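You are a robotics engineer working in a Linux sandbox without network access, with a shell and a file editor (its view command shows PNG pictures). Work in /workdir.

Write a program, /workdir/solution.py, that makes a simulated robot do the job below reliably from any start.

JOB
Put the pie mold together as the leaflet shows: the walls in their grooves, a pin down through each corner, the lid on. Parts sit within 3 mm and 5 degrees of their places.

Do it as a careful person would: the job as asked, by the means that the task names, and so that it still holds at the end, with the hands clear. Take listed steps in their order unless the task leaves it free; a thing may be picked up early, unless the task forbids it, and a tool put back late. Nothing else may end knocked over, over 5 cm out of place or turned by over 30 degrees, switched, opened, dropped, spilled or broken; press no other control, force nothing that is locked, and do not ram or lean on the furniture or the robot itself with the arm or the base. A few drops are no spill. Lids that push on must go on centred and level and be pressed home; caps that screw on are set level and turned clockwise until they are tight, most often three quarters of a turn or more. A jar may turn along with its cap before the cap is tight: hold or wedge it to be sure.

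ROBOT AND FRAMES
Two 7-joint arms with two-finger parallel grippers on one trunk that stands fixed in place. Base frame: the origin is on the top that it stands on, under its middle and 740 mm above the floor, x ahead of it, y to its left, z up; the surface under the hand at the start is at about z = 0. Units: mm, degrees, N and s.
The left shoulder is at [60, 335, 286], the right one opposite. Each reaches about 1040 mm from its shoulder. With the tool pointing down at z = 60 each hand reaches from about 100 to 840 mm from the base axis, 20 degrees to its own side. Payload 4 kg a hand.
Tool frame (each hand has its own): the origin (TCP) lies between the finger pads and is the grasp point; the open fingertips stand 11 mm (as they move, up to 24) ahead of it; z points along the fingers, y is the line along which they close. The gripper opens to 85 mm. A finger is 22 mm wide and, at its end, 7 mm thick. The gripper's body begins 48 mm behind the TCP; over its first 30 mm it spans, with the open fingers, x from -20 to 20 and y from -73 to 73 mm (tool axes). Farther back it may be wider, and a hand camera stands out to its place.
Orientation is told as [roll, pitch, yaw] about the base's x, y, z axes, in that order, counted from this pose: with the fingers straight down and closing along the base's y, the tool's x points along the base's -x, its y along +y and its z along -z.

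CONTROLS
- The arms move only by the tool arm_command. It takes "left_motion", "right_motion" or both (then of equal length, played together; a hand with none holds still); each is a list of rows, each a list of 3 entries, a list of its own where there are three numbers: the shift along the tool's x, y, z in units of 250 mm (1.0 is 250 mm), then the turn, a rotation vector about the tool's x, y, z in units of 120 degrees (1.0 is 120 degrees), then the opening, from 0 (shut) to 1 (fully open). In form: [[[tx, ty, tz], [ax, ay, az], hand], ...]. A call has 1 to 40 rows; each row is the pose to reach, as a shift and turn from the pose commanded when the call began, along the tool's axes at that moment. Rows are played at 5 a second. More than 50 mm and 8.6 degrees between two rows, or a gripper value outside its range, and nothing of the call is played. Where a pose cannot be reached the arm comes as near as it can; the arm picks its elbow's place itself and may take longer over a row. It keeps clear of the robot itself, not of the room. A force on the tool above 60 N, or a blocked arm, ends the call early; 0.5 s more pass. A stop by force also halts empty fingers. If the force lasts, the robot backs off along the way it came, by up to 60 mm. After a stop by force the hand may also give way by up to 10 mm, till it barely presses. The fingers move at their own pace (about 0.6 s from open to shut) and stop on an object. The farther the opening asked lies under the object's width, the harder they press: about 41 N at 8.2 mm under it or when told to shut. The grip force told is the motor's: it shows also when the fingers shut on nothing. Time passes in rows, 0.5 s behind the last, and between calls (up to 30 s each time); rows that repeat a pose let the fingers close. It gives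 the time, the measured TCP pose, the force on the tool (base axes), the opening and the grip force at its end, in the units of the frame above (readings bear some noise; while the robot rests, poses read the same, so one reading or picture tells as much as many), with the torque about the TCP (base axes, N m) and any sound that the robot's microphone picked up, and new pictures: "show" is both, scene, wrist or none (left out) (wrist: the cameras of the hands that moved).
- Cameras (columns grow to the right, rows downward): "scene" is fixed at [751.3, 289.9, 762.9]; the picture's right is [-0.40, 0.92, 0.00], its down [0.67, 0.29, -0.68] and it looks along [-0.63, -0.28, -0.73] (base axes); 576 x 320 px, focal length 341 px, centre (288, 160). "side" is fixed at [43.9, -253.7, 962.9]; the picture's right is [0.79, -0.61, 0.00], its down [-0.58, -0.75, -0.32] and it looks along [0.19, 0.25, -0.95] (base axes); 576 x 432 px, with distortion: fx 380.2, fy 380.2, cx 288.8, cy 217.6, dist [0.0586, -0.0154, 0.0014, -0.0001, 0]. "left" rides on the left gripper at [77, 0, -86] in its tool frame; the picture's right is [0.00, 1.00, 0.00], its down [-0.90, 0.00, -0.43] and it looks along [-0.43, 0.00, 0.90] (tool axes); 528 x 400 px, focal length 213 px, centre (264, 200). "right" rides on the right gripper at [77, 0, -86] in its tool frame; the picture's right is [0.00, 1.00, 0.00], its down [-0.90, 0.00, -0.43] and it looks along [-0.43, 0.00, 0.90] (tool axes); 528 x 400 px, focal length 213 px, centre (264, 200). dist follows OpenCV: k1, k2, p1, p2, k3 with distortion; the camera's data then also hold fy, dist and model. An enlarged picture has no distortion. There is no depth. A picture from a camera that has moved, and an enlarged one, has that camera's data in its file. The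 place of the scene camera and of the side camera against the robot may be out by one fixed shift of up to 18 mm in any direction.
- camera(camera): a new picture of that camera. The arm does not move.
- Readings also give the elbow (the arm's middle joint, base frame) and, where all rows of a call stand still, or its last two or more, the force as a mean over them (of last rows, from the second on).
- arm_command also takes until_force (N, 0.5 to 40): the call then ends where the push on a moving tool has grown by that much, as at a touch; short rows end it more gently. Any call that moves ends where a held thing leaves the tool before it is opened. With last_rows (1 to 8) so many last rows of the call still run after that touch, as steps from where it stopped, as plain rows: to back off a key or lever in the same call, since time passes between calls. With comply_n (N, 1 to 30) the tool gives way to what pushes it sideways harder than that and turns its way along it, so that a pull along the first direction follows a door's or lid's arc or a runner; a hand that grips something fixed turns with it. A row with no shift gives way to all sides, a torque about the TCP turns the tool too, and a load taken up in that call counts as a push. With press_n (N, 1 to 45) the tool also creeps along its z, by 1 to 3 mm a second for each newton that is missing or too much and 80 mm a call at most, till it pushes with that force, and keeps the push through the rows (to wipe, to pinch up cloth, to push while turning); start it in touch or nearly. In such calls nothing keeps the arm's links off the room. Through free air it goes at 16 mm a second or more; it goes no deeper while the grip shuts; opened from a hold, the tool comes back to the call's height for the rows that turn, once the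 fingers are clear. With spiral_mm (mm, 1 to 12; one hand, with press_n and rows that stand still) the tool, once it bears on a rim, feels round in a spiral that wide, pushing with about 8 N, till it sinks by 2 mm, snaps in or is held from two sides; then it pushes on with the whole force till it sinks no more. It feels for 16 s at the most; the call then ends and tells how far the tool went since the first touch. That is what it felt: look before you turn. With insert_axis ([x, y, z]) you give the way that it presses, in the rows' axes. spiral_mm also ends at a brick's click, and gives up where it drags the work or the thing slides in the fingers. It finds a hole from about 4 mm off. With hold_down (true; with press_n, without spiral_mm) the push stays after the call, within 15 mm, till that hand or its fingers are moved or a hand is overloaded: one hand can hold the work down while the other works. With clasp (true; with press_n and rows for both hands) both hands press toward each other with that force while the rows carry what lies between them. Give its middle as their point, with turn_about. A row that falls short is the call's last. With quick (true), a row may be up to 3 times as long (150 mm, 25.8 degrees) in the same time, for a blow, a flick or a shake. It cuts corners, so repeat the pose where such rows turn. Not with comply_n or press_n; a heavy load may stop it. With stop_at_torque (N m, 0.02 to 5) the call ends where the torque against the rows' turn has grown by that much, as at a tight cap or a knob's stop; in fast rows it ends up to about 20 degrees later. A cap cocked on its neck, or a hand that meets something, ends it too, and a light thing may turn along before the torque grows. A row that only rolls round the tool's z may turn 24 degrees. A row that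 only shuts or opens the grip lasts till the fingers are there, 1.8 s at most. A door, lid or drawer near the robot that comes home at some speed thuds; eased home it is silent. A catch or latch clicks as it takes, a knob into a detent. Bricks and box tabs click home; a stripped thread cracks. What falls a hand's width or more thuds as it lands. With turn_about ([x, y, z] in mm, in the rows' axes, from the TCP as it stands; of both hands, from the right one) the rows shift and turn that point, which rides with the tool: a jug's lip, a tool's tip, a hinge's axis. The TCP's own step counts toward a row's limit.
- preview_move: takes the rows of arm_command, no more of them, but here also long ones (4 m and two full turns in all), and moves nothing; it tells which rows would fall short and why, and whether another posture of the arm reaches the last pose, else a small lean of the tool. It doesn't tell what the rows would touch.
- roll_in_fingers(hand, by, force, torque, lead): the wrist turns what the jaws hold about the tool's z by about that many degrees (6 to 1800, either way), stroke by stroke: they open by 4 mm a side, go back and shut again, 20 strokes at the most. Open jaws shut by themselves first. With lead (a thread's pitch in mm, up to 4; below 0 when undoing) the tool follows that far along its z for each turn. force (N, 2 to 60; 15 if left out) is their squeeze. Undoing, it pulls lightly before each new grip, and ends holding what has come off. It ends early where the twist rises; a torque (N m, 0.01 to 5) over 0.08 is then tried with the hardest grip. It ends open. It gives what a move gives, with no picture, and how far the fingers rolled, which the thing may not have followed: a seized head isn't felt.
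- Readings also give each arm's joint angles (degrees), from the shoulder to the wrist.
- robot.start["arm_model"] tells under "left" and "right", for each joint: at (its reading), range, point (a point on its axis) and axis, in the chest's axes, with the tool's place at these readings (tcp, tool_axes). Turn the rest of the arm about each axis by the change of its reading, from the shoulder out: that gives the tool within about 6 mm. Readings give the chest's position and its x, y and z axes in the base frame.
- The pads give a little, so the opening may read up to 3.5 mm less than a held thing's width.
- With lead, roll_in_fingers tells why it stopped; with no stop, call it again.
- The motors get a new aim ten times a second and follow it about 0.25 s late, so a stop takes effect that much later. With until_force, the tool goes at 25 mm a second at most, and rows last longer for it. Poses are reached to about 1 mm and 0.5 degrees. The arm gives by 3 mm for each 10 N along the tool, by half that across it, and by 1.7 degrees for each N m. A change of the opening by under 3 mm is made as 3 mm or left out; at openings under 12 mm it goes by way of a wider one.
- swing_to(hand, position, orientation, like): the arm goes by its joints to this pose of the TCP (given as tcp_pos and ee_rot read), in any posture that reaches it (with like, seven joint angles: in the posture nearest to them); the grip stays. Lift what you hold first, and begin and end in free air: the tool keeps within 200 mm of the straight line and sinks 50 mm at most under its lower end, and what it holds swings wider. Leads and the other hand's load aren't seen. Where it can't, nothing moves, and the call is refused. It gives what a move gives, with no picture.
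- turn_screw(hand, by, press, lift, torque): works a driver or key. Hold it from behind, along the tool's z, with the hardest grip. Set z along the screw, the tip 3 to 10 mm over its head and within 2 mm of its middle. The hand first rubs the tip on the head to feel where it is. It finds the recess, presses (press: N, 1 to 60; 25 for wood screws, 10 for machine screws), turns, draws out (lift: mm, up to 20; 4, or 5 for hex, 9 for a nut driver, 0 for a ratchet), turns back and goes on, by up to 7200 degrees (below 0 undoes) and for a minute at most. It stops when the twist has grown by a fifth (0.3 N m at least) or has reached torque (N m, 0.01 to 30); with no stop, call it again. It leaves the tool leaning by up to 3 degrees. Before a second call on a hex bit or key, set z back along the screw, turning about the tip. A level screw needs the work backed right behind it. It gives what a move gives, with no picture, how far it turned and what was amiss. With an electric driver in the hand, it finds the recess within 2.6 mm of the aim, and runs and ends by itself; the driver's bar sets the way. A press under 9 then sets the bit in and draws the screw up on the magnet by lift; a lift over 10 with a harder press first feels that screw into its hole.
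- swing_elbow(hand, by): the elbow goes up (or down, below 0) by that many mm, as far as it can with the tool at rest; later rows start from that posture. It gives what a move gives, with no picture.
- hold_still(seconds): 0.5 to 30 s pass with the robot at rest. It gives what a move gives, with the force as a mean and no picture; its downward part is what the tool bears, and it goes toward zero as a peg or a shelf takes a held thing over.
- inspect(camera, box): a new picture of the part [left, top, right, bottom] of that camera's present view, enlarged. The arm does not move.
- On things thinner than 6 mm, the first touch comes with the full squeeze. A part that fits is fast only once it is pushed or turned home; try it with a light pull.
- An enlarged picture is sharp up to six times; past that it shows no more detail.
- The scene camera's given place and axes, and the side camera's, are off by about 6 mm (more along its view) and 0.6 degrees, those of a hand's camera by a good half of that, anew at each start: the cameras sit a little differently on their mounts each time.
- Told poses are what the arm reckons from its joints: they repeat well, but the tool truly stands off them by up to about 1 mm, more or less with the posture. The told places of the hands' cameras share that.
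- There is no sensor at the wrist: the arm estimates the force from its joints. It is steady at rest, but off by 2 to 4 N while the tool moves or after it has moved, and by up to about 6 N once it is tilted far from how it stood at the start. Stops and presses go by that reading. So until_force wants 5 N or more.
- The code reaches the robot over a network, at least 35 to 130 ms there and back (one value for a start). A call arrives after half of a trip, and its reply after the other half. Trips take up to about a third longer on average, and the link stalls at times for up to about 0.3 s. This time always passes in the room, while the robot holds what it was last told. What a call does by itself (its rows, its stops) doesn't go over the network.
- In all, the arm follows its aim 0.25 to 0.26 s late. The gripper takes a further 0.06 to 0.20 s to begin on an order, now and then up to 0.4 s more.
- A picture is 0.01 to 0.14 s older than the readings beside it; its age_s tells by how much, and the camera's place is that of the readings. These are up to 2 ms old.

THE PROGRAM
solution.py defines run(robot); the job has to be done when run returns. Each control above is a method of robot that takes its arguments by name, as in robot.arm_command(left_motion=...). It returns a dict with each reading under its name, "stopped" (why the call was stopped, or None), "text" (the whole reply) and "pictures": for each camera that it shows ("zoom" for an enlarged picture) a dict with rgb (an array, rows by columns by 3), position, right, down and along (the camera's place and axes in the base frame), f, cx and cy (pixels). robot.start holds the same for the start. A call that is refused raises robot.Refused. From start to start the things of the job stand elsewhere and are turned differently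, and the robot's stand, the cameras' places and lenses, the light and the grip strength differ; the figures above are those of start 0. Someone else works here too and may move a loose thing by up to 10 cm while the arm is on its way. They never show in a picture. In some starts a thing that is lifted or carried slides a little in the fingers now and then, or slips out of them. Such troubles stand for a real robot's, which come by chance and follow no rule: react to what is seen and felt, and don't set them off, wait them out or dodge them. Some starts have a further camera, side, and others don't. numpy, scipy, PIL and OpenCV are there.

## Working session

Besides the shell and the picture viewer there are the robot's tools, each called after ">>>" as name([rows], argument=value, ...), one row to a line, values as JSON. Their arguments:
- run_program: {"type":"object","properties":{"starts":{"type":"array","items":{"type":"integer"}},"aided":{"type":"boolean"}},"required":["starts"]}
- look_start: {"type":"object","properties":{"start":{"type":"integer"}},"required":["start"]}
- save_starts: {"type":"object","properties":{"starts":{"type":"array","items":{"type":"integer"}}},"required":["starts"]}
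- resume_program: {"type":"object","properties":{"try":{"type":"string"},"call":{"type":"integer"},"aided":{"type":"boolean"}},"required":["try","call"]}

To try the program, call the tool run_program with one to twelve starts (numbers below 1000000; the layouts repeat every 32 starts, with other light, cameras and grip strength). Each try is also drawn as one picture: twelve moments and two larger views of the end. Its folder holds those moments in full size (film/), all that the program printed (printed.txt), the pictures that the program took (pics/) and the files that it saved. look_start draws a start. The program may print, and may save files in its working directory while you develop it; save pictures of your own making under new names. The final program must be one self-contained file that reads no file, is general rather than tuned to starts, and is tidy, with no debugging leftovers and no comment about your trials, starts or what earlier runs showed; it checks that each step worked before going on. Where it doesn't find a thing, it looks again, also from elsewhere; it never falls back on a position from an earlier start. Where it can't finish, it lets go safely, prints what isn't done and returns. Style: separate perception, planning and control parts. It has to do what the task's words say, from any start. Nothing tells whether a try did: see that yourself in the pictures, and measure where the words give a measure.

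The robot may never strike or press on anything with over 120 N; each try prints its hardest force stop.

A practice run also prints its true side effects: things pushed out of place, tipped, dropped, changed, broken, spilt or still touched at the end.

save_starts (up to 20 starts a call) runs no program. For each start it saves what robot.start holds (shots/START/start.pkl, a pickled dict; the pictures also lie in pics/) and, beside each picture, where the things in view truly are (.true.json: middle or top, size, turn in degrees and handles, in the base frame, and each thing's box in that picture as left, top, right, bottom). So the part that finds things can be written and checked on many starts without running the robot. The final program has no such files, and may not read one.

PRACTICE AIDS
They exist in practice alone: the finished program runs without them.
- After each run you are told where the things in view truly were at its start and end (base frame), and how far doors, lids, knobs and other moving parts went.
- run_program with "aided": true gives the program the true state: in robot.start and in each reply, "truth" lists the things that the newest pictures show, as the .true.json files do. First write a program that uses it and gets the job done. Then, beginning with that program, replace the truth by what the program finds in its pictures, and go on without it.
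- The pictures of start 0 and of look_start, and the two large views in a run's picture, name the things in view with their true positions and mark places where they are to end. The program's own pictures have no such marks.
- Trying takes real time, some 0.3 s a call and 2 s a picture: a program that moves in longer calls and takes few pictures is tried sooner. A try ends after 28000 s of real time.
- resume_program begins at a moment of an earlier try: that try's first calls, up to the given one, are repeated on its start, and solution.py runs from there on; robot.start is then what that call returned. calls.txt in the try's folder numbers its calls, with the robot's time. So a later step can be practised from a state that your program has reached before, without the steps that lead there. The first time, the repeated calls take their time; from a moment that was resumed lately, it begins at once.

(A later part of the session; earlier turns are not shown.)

View /workdir/dev/m.png

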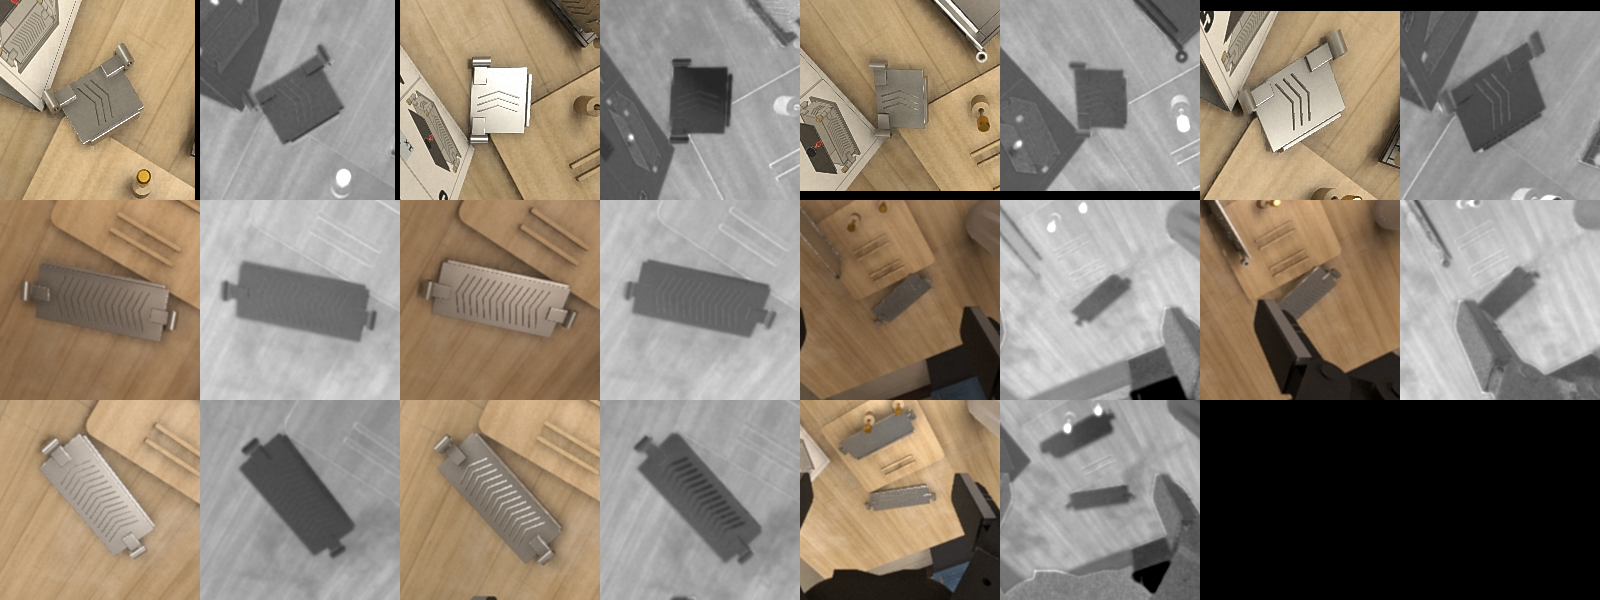

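```bash
cd /workdir; ls; wc -l src/*.py; cat src/00_head.py src/10_geometry.py src/20_parts.py
```

```text
dev
pics
runs
shots
solution.py
src
start0
    10 src/00_head.py
   209 src/10_geometry.py
   125 src/20_parts.py
   223 src/30_vision.py
   364 src/40_search.py
   168 src/45_table.py
    64 src/50_arm.py
   289 src/55_plan.py
   273 src/60_control.py
   432 src/70_job.py
    80 src/90_dev.py
  2237 total
"""Puts the pie mold together: long walls, short walls, four corner pins, then the lid."""

import functools
import itertools

import cv2
import numpy as np
from scipy.spatial.transform import Rotation


# ======================================================================================
# Geometry: poses are 4 x 4 matrices, lengths are mm, angles are degrees
# ======================================================================================

X, Y, Z = np.eye(3)
TOOL_DOWN = np.diag([-1.0, 1.0, -1.0])


def unit(v):
    v = np.asarray(v, float)
    return v / np.maximum(np.linalg.norm(v, axis=-1, keepdims=True), 1e-9)


def turn(axis, angle):
    return Rotation.from_rotvec(unit(axis) * angle, degrees=True).as_matrix()


def pose(position=(0, 0, 0), axes=np.eye(3)):
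    matrix = np.eye(4)
    matrix[:3, :3], matrix[:3, 3] = axes, position
    return matrix


def inverse(matrix):
    axes = matrix[:3, :3].T
    return pose(-axes @ matrix[:3, 3], axes)


def apply(matrix, points):
    return np.asarray(points, float) @ matrix[:3, :3].T + matrix[:3, 3]


def shifted(matrix, shift):
    return pose(matrix[:3, 3] + shift, matrix[:3, :3])


def twisted(matrix, twist):
    """The pose after a shift and a turn about its own origin, both along the base's axes."""
    axes = Rotation.from_rotvec(twist[3:], degrees=True).as_matrix()
    return pose(matrix[:3, 3] + twist[:3], axes @ matrix[:3, :3])


def twisted_about(matrix, twist, pivot):
    return twisted(pose(pivot), twist) @ shifted(matrix, -pivot)


def backed_off(tool, distance):
    return tool @ pose(-distance * Z)


def level(matrix):
    """The pose set flat on the table."""
    return pose(matrix[:3, 3] * [1, 1, 0], turn(Z, heading(matrix[:3, 0])))


def twist_between(first, second):
    spin = Rotation.from_matrix(second[:3, :3] @ first[:3, :3].T).as_rotvec(degrees=True)
    return np.concatenate([second[:3, 3] - first[:3, 3], spin])


def gap(first, second):
    """How far two poses are apart: (mm, degrees)."""
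    twist = twist_between(first, second)
    return np.linalg.norm(twist[:3]), np.linalg.norm(twist[3:])


def angle_between(a, b):
    return np.degrees(np.arccos(np.clip(unit(a) @ unit(b), -1, 1)))


def heading(vector):
    return np.degrees(np.arctan2(vector[1], vector[0]))


def cross_matrix(v):
    return np.array([[0, -v[2], v[1]], [v[2], 0, -v[0]], [-v[1], v[0], 0]])


def carry_over(source, target):
    """The matrix that takes a twist about the point source to the same motion about target."""
    matrix = np.eye(6)
    matrix[:3, 3:] = -cross_matrix(target - source) * np.pi / 180
    return matrix


class Shape:
    """A rigid thing made of boxes (x0, x1, y0, y1, z0, z1) and upright rods (x, y, radius, z0, z1).

    circles (x, y, radius, z, facing) and strokes (start, end, facing) are lines drawn on its faces.
    """

    def __init__(self, boxes=(), rods=(), circles=(), strokes=(), bevel=0.5, rod_bevels=None, spacing=3.0):
        boxes = np.array(boxes, float).reshape(-1, 3, 2)
        self.low, self.high = boxes.min(2), boxes.max(2)
        self.rods = np.array(rods, float).reshape(-1, 5)
        self.spacing = spacing
        rod_bevels = rod_bevels or [(0.0, 0.0)] * len(self.rods)
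        edges = []
        for low, high in zip(self.low, self.high):
            edges += self._box_edges(low, high, bevel)
        for (x, y, radius, z0, z1), (lower, upper) in zip(self.rods, rod_bevels):
            edges += [self._circle(x, y, radius, z0, -1, lower), self._circle(x, y, radius, z1, 1, upper)]
        edges += [self._circle(*circle) for circle in circles]
        edges += [self._line(np.array(a, float), np.array(b, float), facing, facing, 0.0) for a, b, facing in strokes]
        edges = np.vstack(edges)
        self.bounds = np.array([edges[:, :3].min(0), edges[:, :3].max(0)])
        self.skeleton = edges[:, :3]
        self.rod_bevels = rod_bevels
        self.edges = edges[self.distance(edges[:, :3] + 0.15 * (edges[:, 6:9] + edges[:, 9:12])) > 0.02]

    def _line(self, start, end, face_a, face_b, bevel):
        count = max(1, round(np.linalg.norm(end - start) / self.spacing))
        points = start + np.outer((np.arange(count) + 0.5) / count, end - start)
        rest = np.concatenate([unit(end - start), face_a, face_b, [bevel]])
        return np.hstack([points, np.tile(rest, (count, 1))])

    def _box_edges(self, low, high, bevel):
        lines = []
        for along in range(3):
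            first, second = (along + 1) % 3, (along + 2) % 3
            for side_a, side_b in itertools.product((-1, 1), repeat=2):
                start = low.copy()
                start[first] = high[first] if side_a > 0 else low[first]
                start[second] = high[second] if side_b > 0 else low[second]
                end = start.copy()
                end[along] = high[along]
                lines.append(self._line(start, end, side_a * np.eye(3)[first], side_b * np.eye(3)[second], bevel))
        return lines

    def _circle(self, x, y, radius, z, facing, bevel=None):
        count = max(12, round(3 * np.pi * radius / self.spacing))
        angles = (np.arange(count) + 0.5) * 2 * np.pi / count
        radial = np.stack([np.cos(angles), np.sin(angles), np.zeros(count)], 1)
        face = np.tile(facing * Z, (count, 1))
        return np.hstack([[x, y, z] + radius * radial, np.cross(Z, radial), face,
                          face if bevel is None else radial, np.full((count, 1), bevel or 0.0)])

    @property
    def centre(self):
        return self.bounds.mean(0)

    @property
    def radius(self):
        return np.linalg.norm(self.bounds[1] - self.bounds[0]) / 2

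    def cloud(self):
        """Points all over the surface."""
        def span(start, end):
            return np.linspace(start, end, 2 + int((end - start) / (1.7 * self.spacing)))

        clouds = []
        for low, high in zip(self.low, self.high):
            grid = np.stack(np.meshgrid(*map(span, low, high)), -1).reshape(-1, 3)
            clouds.append(grid[((grid == low) | (grid == high)).any(1)])
        for x, y, radius, z0, z1 in self.rods:
            clouds += [self._circle(x, y, radius, z, 1)[:, :3] for z in span(z0, z1)]
        return np.vstack(clouds)

    def distance(self, points):
        """How far points of the shape's own frame lie outside it (below 0 inside)."""
        points = points[:, None]
        out = np.maximum(self.low - points, points - self.high)
        to_boxes = np.linalg.norm(np.maximum(out, 0), axis=2) + np.minimum(out.max(2), 0)
        radial = np.linalg.norm(points[..., :2] - self.rods[:, :2], axis=2) - self.rods[:, 2]
        axial = np.maximum(self.rods[:, 3] - points[..., 2], points[..., 2] - self.rods[:, 4])
        to_rods = np.hypot(np.maximum(radial, 0), np.maximum(axial, 0)) + np.minimum(np.maximum(radial, axial), 0)
        return np.hstack([to_boxes, to_rods]).min(1, initial=1e3)

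    def hides(self, points, eye):
        """Which of the points the shape hides from the eye (all in the shape's own frame)."""
        rays = eye - points
        rays = np.where(np.abs(rays) < 1e-6, 1e-6, rays)[:, None]
        points = points[:, None]
        a, b = (self.low - points) / rays, (self.high - points) / rays
        hidden = (np.maximum(np.minimum(a, b).max(2), 0) < np.minimum(np.maximum(a, b).min(2), 1)).any(1)
        offset = points[..., :2] - self.rods[:, :2]
        square = (rays[..., :2] ** 2).sum(2)
        middle = -(offset * rays[..., :2]).sum(2) / square
        half = np.sqrt(np.maximum(middle ** 2 - ((offset ** 2).sum(2) - self.rods[:, 2] ** 2) / square, 0))
        a, b = (self.rods[:, 3] - points[..., 2]) / rays[..., 2], (self.rods[:, 4] - points[..., 2]) / rays[..., 2]
        enter = np.maximum(np.maximum(middle - half, np.minimum(a, b)), 0)
        leave = np.minimum(np.minimum(middle + half, np.maximum(a, b)), 1)
        return hidden | (enter < leave).any(1)

    def outline(self, eye):
        """The edges that the eye sees: points, their directions, and whether they are contours."""
        corner, along, face_a, face_b, bevel = np.split(self.edges, [3, 6, 9, 12], axis=1)
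        sight = unit(eye - corner)
        front_a, front_b = (face_a * sight).sum(1) > 0.03, (face_b * sight).sum(1) > 0.03
        contour = front_a != front_b
        outward = unit(face_a + face_b)
        across = unit(np.cross(along, sight))
        across *= np.sign((across * outward).sum(1))[:, None]
        points = corner - bevel * (face_a + face_b) + bevel * np.where(contour[:, None], across, outward)
        keep = (front_a | front_b) & (np.abs((along * sight).sum(1)) < 0.97)
        found = [(points[keep], along[keep], contour[keep], (corner + 0.1 * outward)[keep])]
        for (x, y, radius, z0, z1), (lower, upper) in zip(self.rods, self.rod_bevels):
            offset = eye[:2] - [x, y]
            if np.linalg.norm(offset) > max(radius + 1, 0.2 * abs(eye[2] - z1)):
                heights = np.arange(z0 + lower + 1, z1 - upper - 0.5, self.spacing / 1.5)
                for side in (-1, 1):
                    angle = np.arctan2(offset[1], offset[0]) + side * np.arccos(radius / np.linalg.norm(offset))
                    radial = np.array([np.cos(angle), np.sin(angle), 0])
                    line = [x, y, 0] + radius * radial + np.outer(heights, Z)
                    found.append((line, np.tile(Z, (len(line), 1)), np.ones(len(line), bool), line + 0.15 * radial))
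        points, along, contour, probes = (np.concatenate(column) for column in zip(*found))
        seen = ~self.hides(probes, eye)
        return points[seen], along[seen], contour[seen]
# ======================================================================================
# The kit: shapes of the parts, and their places on the base
# ======================================================================================

WALL_HEIGHT, WALL_THICKNESS = 66.0, 2.5
GROOVE_FLOOR, BOARD_TOP = 4.0, 8.0
CORNER = np.array([84.25, 44.25])
PIN_LENGTH, PIN_SHAFT, PIN_HEAD_MIDDLE, PIN_HEAD_WIDTH = 68.0, 50.0, 59.0, 13.5
LID_HEIGHT, LID_LIP, KNOB_WIDTH = 32.0, 7.0, 23.7


def wall_shape(plate, foot, knuckle, knuckle_low, chevrons):
    """Origin under the middle of the foot, x along the wall, y out of the mold, z up."""
    knuckle_high = knuckle_low + 19.8
    boxes = [(-foot, foot, -5.2, 5.2, 0, 3.1), (-plate, plate, -1.27, 1.27, 3.1, WALL_HEIGHT - 0.25)]
    rods, circles, strokes = [], [], []
    for end in (-1, 1):
        boxes.append((end * (knuckle - 25.7), end * (knuckle - 5.5), 3, 6, knuckle_low + 1.9, knuckle_high - 2.2))
        rods.append((end * knuckle, 8, 5.95, knuckle_low, knuckle_high))
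        circles.append((end * knuckle, 8, 3.7, knuckle_high, 1))
    for x in 8.0 * np.arange(-chevrons, chevrons + 1):
        strokes += [((x - 3.4, 1.6, 33.8), (x + 4.4, 1.6, z), Y) for z in (11, 57.5)]
    shape = Shape(boxes, rods, circles, strokes, bevel=0.45)
    shape.half_plate, shape.knuckle_top = plate, np.array([knuckle, 8, knuckle_high])
    return shape


def base_shape():
    boxes = [(-87.5, 87.5, -47.5, 47.5, 0, GROOVE_FLOOR), (-70.2, 70.2, -29.8, 29.8, GROOVE_FLOOR, 8)]
    for side in (-1, 1):
        boxes += [(-87.5, 87.5, side * 42.7, side * 47.5, GROOVE_FLOOR, 8),
                  (side * 82.7, side * 87.5, -42.7, 42.7, GROOVE_FLOOR, 8)]
        boxes += [(side * 70.6, side * 82.7, end * 30.6, end * 42.7, GROOVE_FLOOR, 8) for end in (-1, 1)]
    return Shape(boxes, bevel=0.8, spacing=4.0)


LONG_WALL = wall_shape(74.1, 69.7, CORNER[0], 26.0, 6)
SHORT_WALL = wall_shape(37.7, 29.7, CORNER[1], 46.2, 1)
BASE = base_shape()
LID = Shape([(-78.2, 78.2, -38.2, 38.2, LID_LIP, 9.5), (-74, 74, -34, 34, 0, LID_LIP)],
            [(0, 0, 6.5, 9.5, 17.9), (0, 0, KNOB_WIDTH / 2, 17.9, LID_HEIGHT)], bevel=0.6, rod_bevels=[(0, 0), (3, 3)])
PIN = Shape([], [(0, 0, 1.95, 4.0, 52), (0, 0, 6.6, 52, 66)], [(0, 0, 5.2, PIN_LENGTH, 1), (0, 0, 5.2, PIN_SHAFT, -1)], spacing=1.2)
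PIN.bounds[0, 2] = 0
POINT_OUTLINE = np.array([(0, 0, 0.3), (1.3, 1.45, 6.7), (0.6, 1.9, 6.9), (0, 2, 7.3), (0, 2, 14)])
PIN_POINT = Shape(strokes=[(a * [1, side, 1], b * [1, side, 1], X) for side in (-1, 1) for a, b in zip(POINT_OUTLINE, POINT_OUTLINE[1:])], spacing=0.8)
KNUCKLE_MOUTH, SOCKET_MOUTH = (Shape(circles=[(0, 0, rim, 0, 1), (0, 0, 3.7, 0, 1), (0, 0, 2.6, -1.5, 1)], spacing=1.0) for rim in (5.95, 11))
WALLS = (LONG_WALL, SHORT_WALL)
NAMES = {LONG_WALL: "long wall", SHORT_WALL: "short wall", PIN: "corner pin", LID: "lid"}

SOCKET_DEPTH = 26.0
SOCKET = Shape([], [(0, 0, 11, 0, SOCKET_DEPTH)], spacing=2.5)
LEAFLET = Shape([(-210, 210, -1.5, 1.5, 0, 297)], spacing=8.0)
EASEL = Shape([(-210, 210, 60, 195, 0, 100), (-210, 210, 110, 195, 100, 190)], spacing=12.0)
BACKDROP = Shape([(-420, 420, 235, 260, 0, 800)], spacing=20.0)


class Place:
    """Where a part belongs, in the frame of the mold's base; it may sit there turned by any of turns."""

    def __init__(self, shape, position, yaw=0.0, turns=(0,)):
        self.shape, self.pose, self.turns = shape, pose(position, turn(Z, yaw)), turns

    @property
    def footing(self):
        """The places that have to be filled before this one."""
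        earlier = [place for place in PLACES[:PLACES.index(self)] if place.shape is not self.shape]
        return [place for place in earlier if self.shape is not PIN or place.pose[:2, 3] @ self.pose[:2, 3] > 0]


PLACES = [
    *(Place(LONG_WALL, (0, side * 36.25, GROOVE_FLOOR), 90 - 90 * side) for side in (1, -1)),
    *(Place(SHORT_WALL, (side * 76.25, 0, GROOVE_FLOOR), -90 * side) for side in (1, -1)),
    *(Place(PIN, (*(CORNER * sides), GROOVE_FLOOR + SHORT_WALL.knuckle_top[2] - PIN_SHAFT), turns=range(0, 360, 30))
      for sides in itertools.product((1, -1), repeat=2)),
    Place(LID, (0, 0, GROOVE_FLOOR + WALL_HEIGHT - LID_LIP), turns=(0, 180)),
]
MOLD_ROOM = Shape([(-92, 92, -52, 52, 0, 200)], spacing=8.0)


def assembly(places):
    """The base with parts in these places, as one shape."""
    boxes, rods = [], []
    for shape, where in [(BASE, np.eye(4)), *((place.shape, place.pose) for place in places)]:
        boxes += list(np.dstack([apply(where, shape.low), apply(where, shape.high)]))
        rods += [(*apply(where, (x, y, 0))[:2], radius, z0 + where[2, 3], z1 + where[2, 3]) for x, y, radius, z0, z1 in shape.rods]
    return Shape(boxes, rods, bevel=0.6, spacing=4.0)


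# ======================================================================================
# The robot's own shapes
# ======================================================================================

FULL_OPENING, WRIST_BACK = 85.0, 309.5
ARM_FOOT = Shape([], [(0, 0, 57, 0, 200), (0, 0, 66, 200, 340)], spacing=15.0)
TRUNK = Shape([(-40, 70, -30, 30, 0, 130)], [(0, 0, 52, 0, 130), (-10, 0, 32, 130, 900)], spacing=15.0)


def open_fingers():
    """The lines that the hand's camera sees on the open fingers, in the tool frame."""
    lines = [((10.4, 44.6, -24), (10.4, 44.6, 7)), ((10.4, 49.75, -24), (10.4, 49.75, 7)), ((-12.2, 43.3, -15), (-12.2, 43.3, 4)),
             ((-5.6, 43.3, 12.5), (4.4, 43.3, 12.5)), *3 * [((10.4, 45.2, z), (10.4, 49.2, z)) for z in (-25.85, 8.55)]]
    return Shape(strokes=[(*(np.array(line) * [1, side, 1]), X) for line in lines for side in (1, -1)], spacing=1.0)


OPEN_FINGERS = open_fingers()


def fingertip(opening):
    """How far ahead of the TCP the fingers end; they swing forward as they shut."""
    return -32.7 + np.sqrt(57.15 ** 2 - (opening / 2 - 5) ** 2)


@functools.lru_cache(maxsize=None)
def hand_shape(opening):
    """Fingers, linkage, palm, cameras and wrist in the tool frame."""
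    inner, tip = opening / 2, fingertip(opening)
    boxes = [(-20, 20, -42, 42, -95, -48), (-54, -26, -18, 18, -122, -78),
             (38, 101, -22, 22, -128, -97), (88, 101, -22, 22, -97, -80), (36, 86, -44, 44, -181, -122)]
    for side in (-1, 1):
        boxes += [(-11, 11, side * inner, side * (inner + 7), tip - 37.5, tip),
                  (-9, 9, side * (inner + 7), side * (inner + 13.5), tip - 37.5, tip - 6),
                  (-19.5, 19.5, side * 0.85 * inner, side * (inner + 31), tip - 52, tip - 37.5),
                  (-19.5, 19.5, side * max(inner - 25, 0), side * (0.55 * inner + 50), tip - 70, tip - 52),
                  (-14, 14, side * 20, side * (0.25 * inner + 63), -92, tip - 70)]
    return Shape(boxes, [(0, 0, 39, -260, -95), (0, 0, 50, -WRIST_BACK - 45, -260)], spacing=7.0)
```

```bash
cd /workdir; cat src/30_vision.py
```

```text
# ======================================================================================
# Perception: pictures, and fitting the shapes to their edges
# ======================================================================================

DIRECTIONS = 12


def direction_bin(vectors, slack=0.0):
    return np.round(np.arctan2(vectors[..., 1], vectors[..., 0]) * (DIRECTIONS / np.pi) + slack).astype(int) % DIRECTIONS


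class Shot:
    """One place of a camera, with the hand that blocks its view; all the pictures taken from there share it."""

    def __init__(self, place, hand=()):
        self.pose, self.hand = place, list(hand)


class View:
    """One picture with its edges."""

    def __init__(self, picture, shot):
        self.rgb, self.shot = picture["rgb"], shot
        self.focal, self.middle = picture["f"], np.array([picture["cx"], picture["cy"]]) - 0.5
        self.size = np.array(self.rgb.shape[1::-1])
        shade = cv2.GaussianBlur(np.log(self.rgb.astype(np.float32) + 14), (0, 0), 0.8)
        dx, dy = cv2.Scharr(shade, -1, 1, 0) / 32, cv2.Scharr(shade, -1, 0, 1) / 32
        # Edge energy with its direction as a doubled angle, so that the sign of the contrast drops out.
        energy = np.dstack([(dx * dx - dy * dy).mean(2), (2 * dx * dy).mean(2)])
        self.energy = cv2.GaussianBlur(energy, (0, 0), 0.5)
        self.grain = float(np.clip(np.percentile(np.linalg.norm(self.energy[::3, ::3], axis=2), 40) ** 0.5, 0.004, 0.016))

    def edgels(self):
        """The pixels on edges, and the directions of these edges."""
        strength = np.sqrt(np.linalg.norm(self.energy, axis=2))
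        angle = np.arctan2(self.energy[..., 1], self.energy[..., 0]) / 2
        normals = np.dstack([np.cos(angle), np.sin(angle)])
        pixels = np.dstack(np.meshgrid(*map(np.arange, self.size))).astype(np.float32)
        beside = np.maximum(*(cv2.remap(strength, pixels + side * normals, None, cv2.INTER_LINEAR) for side in (-1, 1)))
        ridge = (strength >= 0.97 * beside) & (strength > np.clip(6 * self.grain, 0.04, 0.06)) & self.contains(pixels)
        return pixels[ridge], normals[ridge][:, ::-1] * [-1, 1]

    def chamfer(self):
        """For each direction and pixel: how far away the nearest such edge is, in quarters of a pixel."""
        pixels, tangents = self.edgels
        maps = np.ones((DIRECTIONS, *self.size[::-1]), np.uint8)
        for slack in (-0.4, 0.4):
            maps[direction_bin(tangents, slack), pixels[:, 1].astype(int), pixels[:, 0].astype(int)] = 0
        return np.array([np.minimum(4 * cv2.distanceTransform(layer, cv2.DIST_L2, 3), 255) for layer in maps], np.uint8)

    def brass(self):
        """The pixels that are far yellower than the wood."""
        shade = np.log(cv2.GaussianBlur(self.rgb.astype(np.float32), (0, 0), 0.8) + 14)
        yellow = (shade[..., 0] + shade[..., 1]) / 2 - shade[..., 2]
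        mask = (yellow > max(np.percentile(yellow, 65), 0.25) + 0.33) & (shade[..., 0] - shade[..., 1] < 0.6 * yellow)
        return cv2.morphologyEx(mask.astype(np.uint8), cv2.MORPH_CLOSE, np.ones((3, 3))) > 0

    @staticmethod
    def told_pose(picture):
        axes = np.stack([picture["right"], picture["down"], picture["along"]], 1)
        return pose(picture["position"], Rotation.from_matrix(axes).as_matrix())

    @property
    def eye(self):
        return self.shot.pose[:3, 3]

    def project(self, points):
        """Pixels and depths of points in the base frame."""
        local = apply(inverse(self.shot.pose), points)
        depth = np.maximum(local[..., 2], 1e-3)
        return self.middle + self.focal * local[..., :2] / depth[..., None], depth

    def contains(self, pixels, margin=2):
        return ((pixels > margin) & (pixels < self.size - 1 - margin)).all(-1)

    def rays(self, pixels):
        local = np.concatenate([(np.asarray(pixels) - self.middle) / self.focal, np.ones(np.shape(pixels)[:-1] + (1,))], -1)
        return local @ self.shot.pose[:3, :3].T

    def on_level(self, pixels, height):
        rays = self.rays(pixels)
        return self.eye + rays * ((height - self.eye[2]) / np.minimum(rays[..., 2:], -1e-3))

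    def sees(self, points, others=()):
        """Which of the points are in the picture, and not behind the hand or the other bodies."""
        eye = self.eye
        pixels, depth = self.project(points)
        keep = self.contains(pixels) & (depth > 20)
        for other in [*others, *self.shot.hand]:
            if keep.any():
                lifted = points[keep] + 0.6 * unit(eye - points[keep])
                keep[keep] = ~other.hides(lifted, eye)
        return keep

    def may_see(self, body):
        pixel, depth = self.project(body.centre)
        return depth > 1 and self.contains(pixel, -1.5 * self.focal * body.shape.radius / depth)

    def outline(self, body, others=()):
        """The body's edges that show here: points, pixels, their normals, depths and weights."""
        points, along, contour = body.shape.outline(apply(inverse(body.pose), self.eye))
        points, along = apply(body.pose, points), along @ body.pose[:3, :3].T
        keep = self.sees(points, [other for other in others if other is not body])
        points, along = points[keep], along[keep]
        pixels, depth = self.project(points)
        tangent = unit(self.project(points + 0.5 * along)[0] - pixels)
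        return points, pixels, tangent[:, ::-1] * [-1, 1], depth, np.where(contour[keep], 1.0, 0.5)

    def edge_strength(self, pixels, normals):
        """How strong an edge runs through each pixel across its normal."""
        energy = cv2.remap(self.energy, pixels.astype(np.float32), None, cv2.INTER_LINEAR)
        doubled = np.stack([normals[..., 0] ** 2 - normals[..., 1] ** 2, 2 * normals[..., 0] * normals[..., 1]], -1)
        return np.sqrt(np.maximum((energy * doubled).sum(-1), 0))

    def edge_offsets(self, pixels, normals, spread):
        """For each pixel: where along its normal an edge lies, within about spread, and how surely."""
        steps = np.arange(-np.ceil(2.5 * spread.max()) - 1, np.ceil(2.5 * spread.max()) + 1.1, 0.67)
        line = (pixels[:, None] + steps[:, None] * normals[:, None]).astype(np.float32)
        tangent = (normals[:, None, ::-1] * [-1.5, 1.5]).astype(np.float32)
        energy = sum(cv2.remap(self.energy, line + side * tangent, None, cv2.INTER_LINEAR) for side in (-1, 0, 1)) / 3
        doubled = np.stack([normals[:, 0] ** 2 - normals[:, 1] ** 2, 2 * normals[:, 0] * normals[:, 1]], 1)
        aligned = (energy * doubled[:, None]).sum(2)
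        strength = np.sqrt(np.maximum(3 * aligned - 2 * np.linalg.norm(energy, axis=2), 0))
        before, here, after = strength[:, :-2], strength[:, 1:-1], strength[:, 2:]
        peak = (here > before) & (here >= after)
        offsets = steps[1:-1] + 0.335 * (before - after) / np.minimum(before - 2 * here + after, -1e-9) * peak
        weights = peak * here ** 3 / (here ** 3 + (2.5 * self.grain) ** 3) * np.exp(-0.5 * (offsets / spread[:, None]) ** 2)
        best = weights.argmax(1)
        rows = np.arange(len(best))
        share = weights ** 2
        return (share * offsets).sum(1) / (share.sum(1) + 1e-12), weights[rows, best]


class Body:
    """A shape at a pose."""

    def __init__(self, shape, place):
        self.shape, self.pose, self.match = shape, place, 0.0

    @property
    def centre(self):
        return apply(self.pose, self.shape.centre)

    def hides(self, points, eye):
        centre, rays = self.centre - eye, points - eye
        share = np.clip(rays @ centre / (rays * rays).sum(1), 0, 1)
        hidden = np.linalg.norm(share[:, None] * rays - centre, axis=1) < self.shape.radius
        if hidden.any():
            back = inverse(self.pose)
            hidden[hidden] = self.shape.hides(apply(back, points[hidden]), apply(back, eye))
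        return hidden

    @property
    def cloud(self):
        return apply(self.pose, self.shape.cloud)

    @property
    def corners(self):
        return apply(self.pose, list(itertools.product(*self.shape.bounds.T)))

    @property
    def lean(self):
        return angle_between(self.pose[:3, 2], Z)

    def clearance(self, points, enough=30.0):
        """How near the points come to the body (below 0 inside), up to enough."""
        points = apply(inverse(self.pose), points)
        points = points[((points > self.shape.bounds[0] - enough) & (points < self.shape.bounds[1] + enough)).all(1)]
        return min(self.shape.distance(points).min(), enough) if len(points) else enough


class Belief:
    """Where a body is thought to be, and by how much (mm, degrees) that may be off along a frame's axes."""

    def __init__(self, anchor, spreads, frame=None):
        frame = pose(anchor[:3, 3]) if frame is None else frame
        self.anchor, self.pivot = anchor, frame[:3, 3]
        self.scatter = np.kron(np.eye(2), frame[:3, :3]) * np.asarray(spreads, float)

    def stiffness(self, point):
        """The inverse covariance of twists about the point."""
        root = np.linalg.inv(carry_over(self.pivot, point) @ self.scatter)
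        return root.T @ root


def edge_evidence(view, body, others, reach, pivot):
    """Normal equations for a twist of the body about the pivot, from the edges within about reach (mm) of its outline."""
    points, pixels, normals, depth, weights = view.outline(body, others)
    if len(points) < 4:
        return np.zeros((6, 6)), np.zeros(6)
    scale = view.focal / depth
    spread = np.maximum(reach * scale, 0.9)
    offsets, sure = view.edge_offsets(pixels, normals, spread)
    slope = -(normals * (pixels - view.middle)).sum(1, keepdims=True) / view.focal
    push = scale[:, None] * np.hstack([normals, slope]) @ view.shot.pose[:3, :3].T
    jacobian = np.hstack([push, np.cross(points - pivot, push) * np.pi / 180])
    trust = weights * sure / (0.5 ** 2 + (0.35 * scale) ** 2 + (0.5 * spread) ** 2) / 4
    return (jacobian.T * trust) @ jacobian, jacobian.T @ (trust * offsets)


def adjust(bodies, views, belief, reaches, others=(), trust_size=True):
    """Moves the bodies together until their outlines lie on the pictures' edges; the belief is about the first.

    Unless trust_size is set, how large a body looks tells nothing of its distance.
    """
    for reach in reaches:
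        pivot = bodies[0].pose[:3, 3]
        matrix = belief.stiffness(pivot)
        vector = matrix @ twist_between(bodies[0].pose, belief.anchor)
        for view, body in itertools.product(views, bodies):
            if view.may_see(body):
                stiffness, pull = edge_evidence(view, body, others, reach, pivot)
                if not trust_size:
                    ray = np.concatenate([unit(belief.pivot - view.eye), np.zeros(3)])
                    share = stiffness @ ray / (ray @ stiffness @ ray + 0.01)
                    stiffness, pull = stiffness - np.outer(share, stiffness @ ray), pull - share * (ray @ pull)
                matrix, vector = matrix + stiffness, vector + pull
        step = np.linalg.solve(matrix + 0.05 / (0.5 + reach) * np.eye(6), vector)
        for body in bodies:
            body.pose = twisted_about(body.pose, step, pivot)
```

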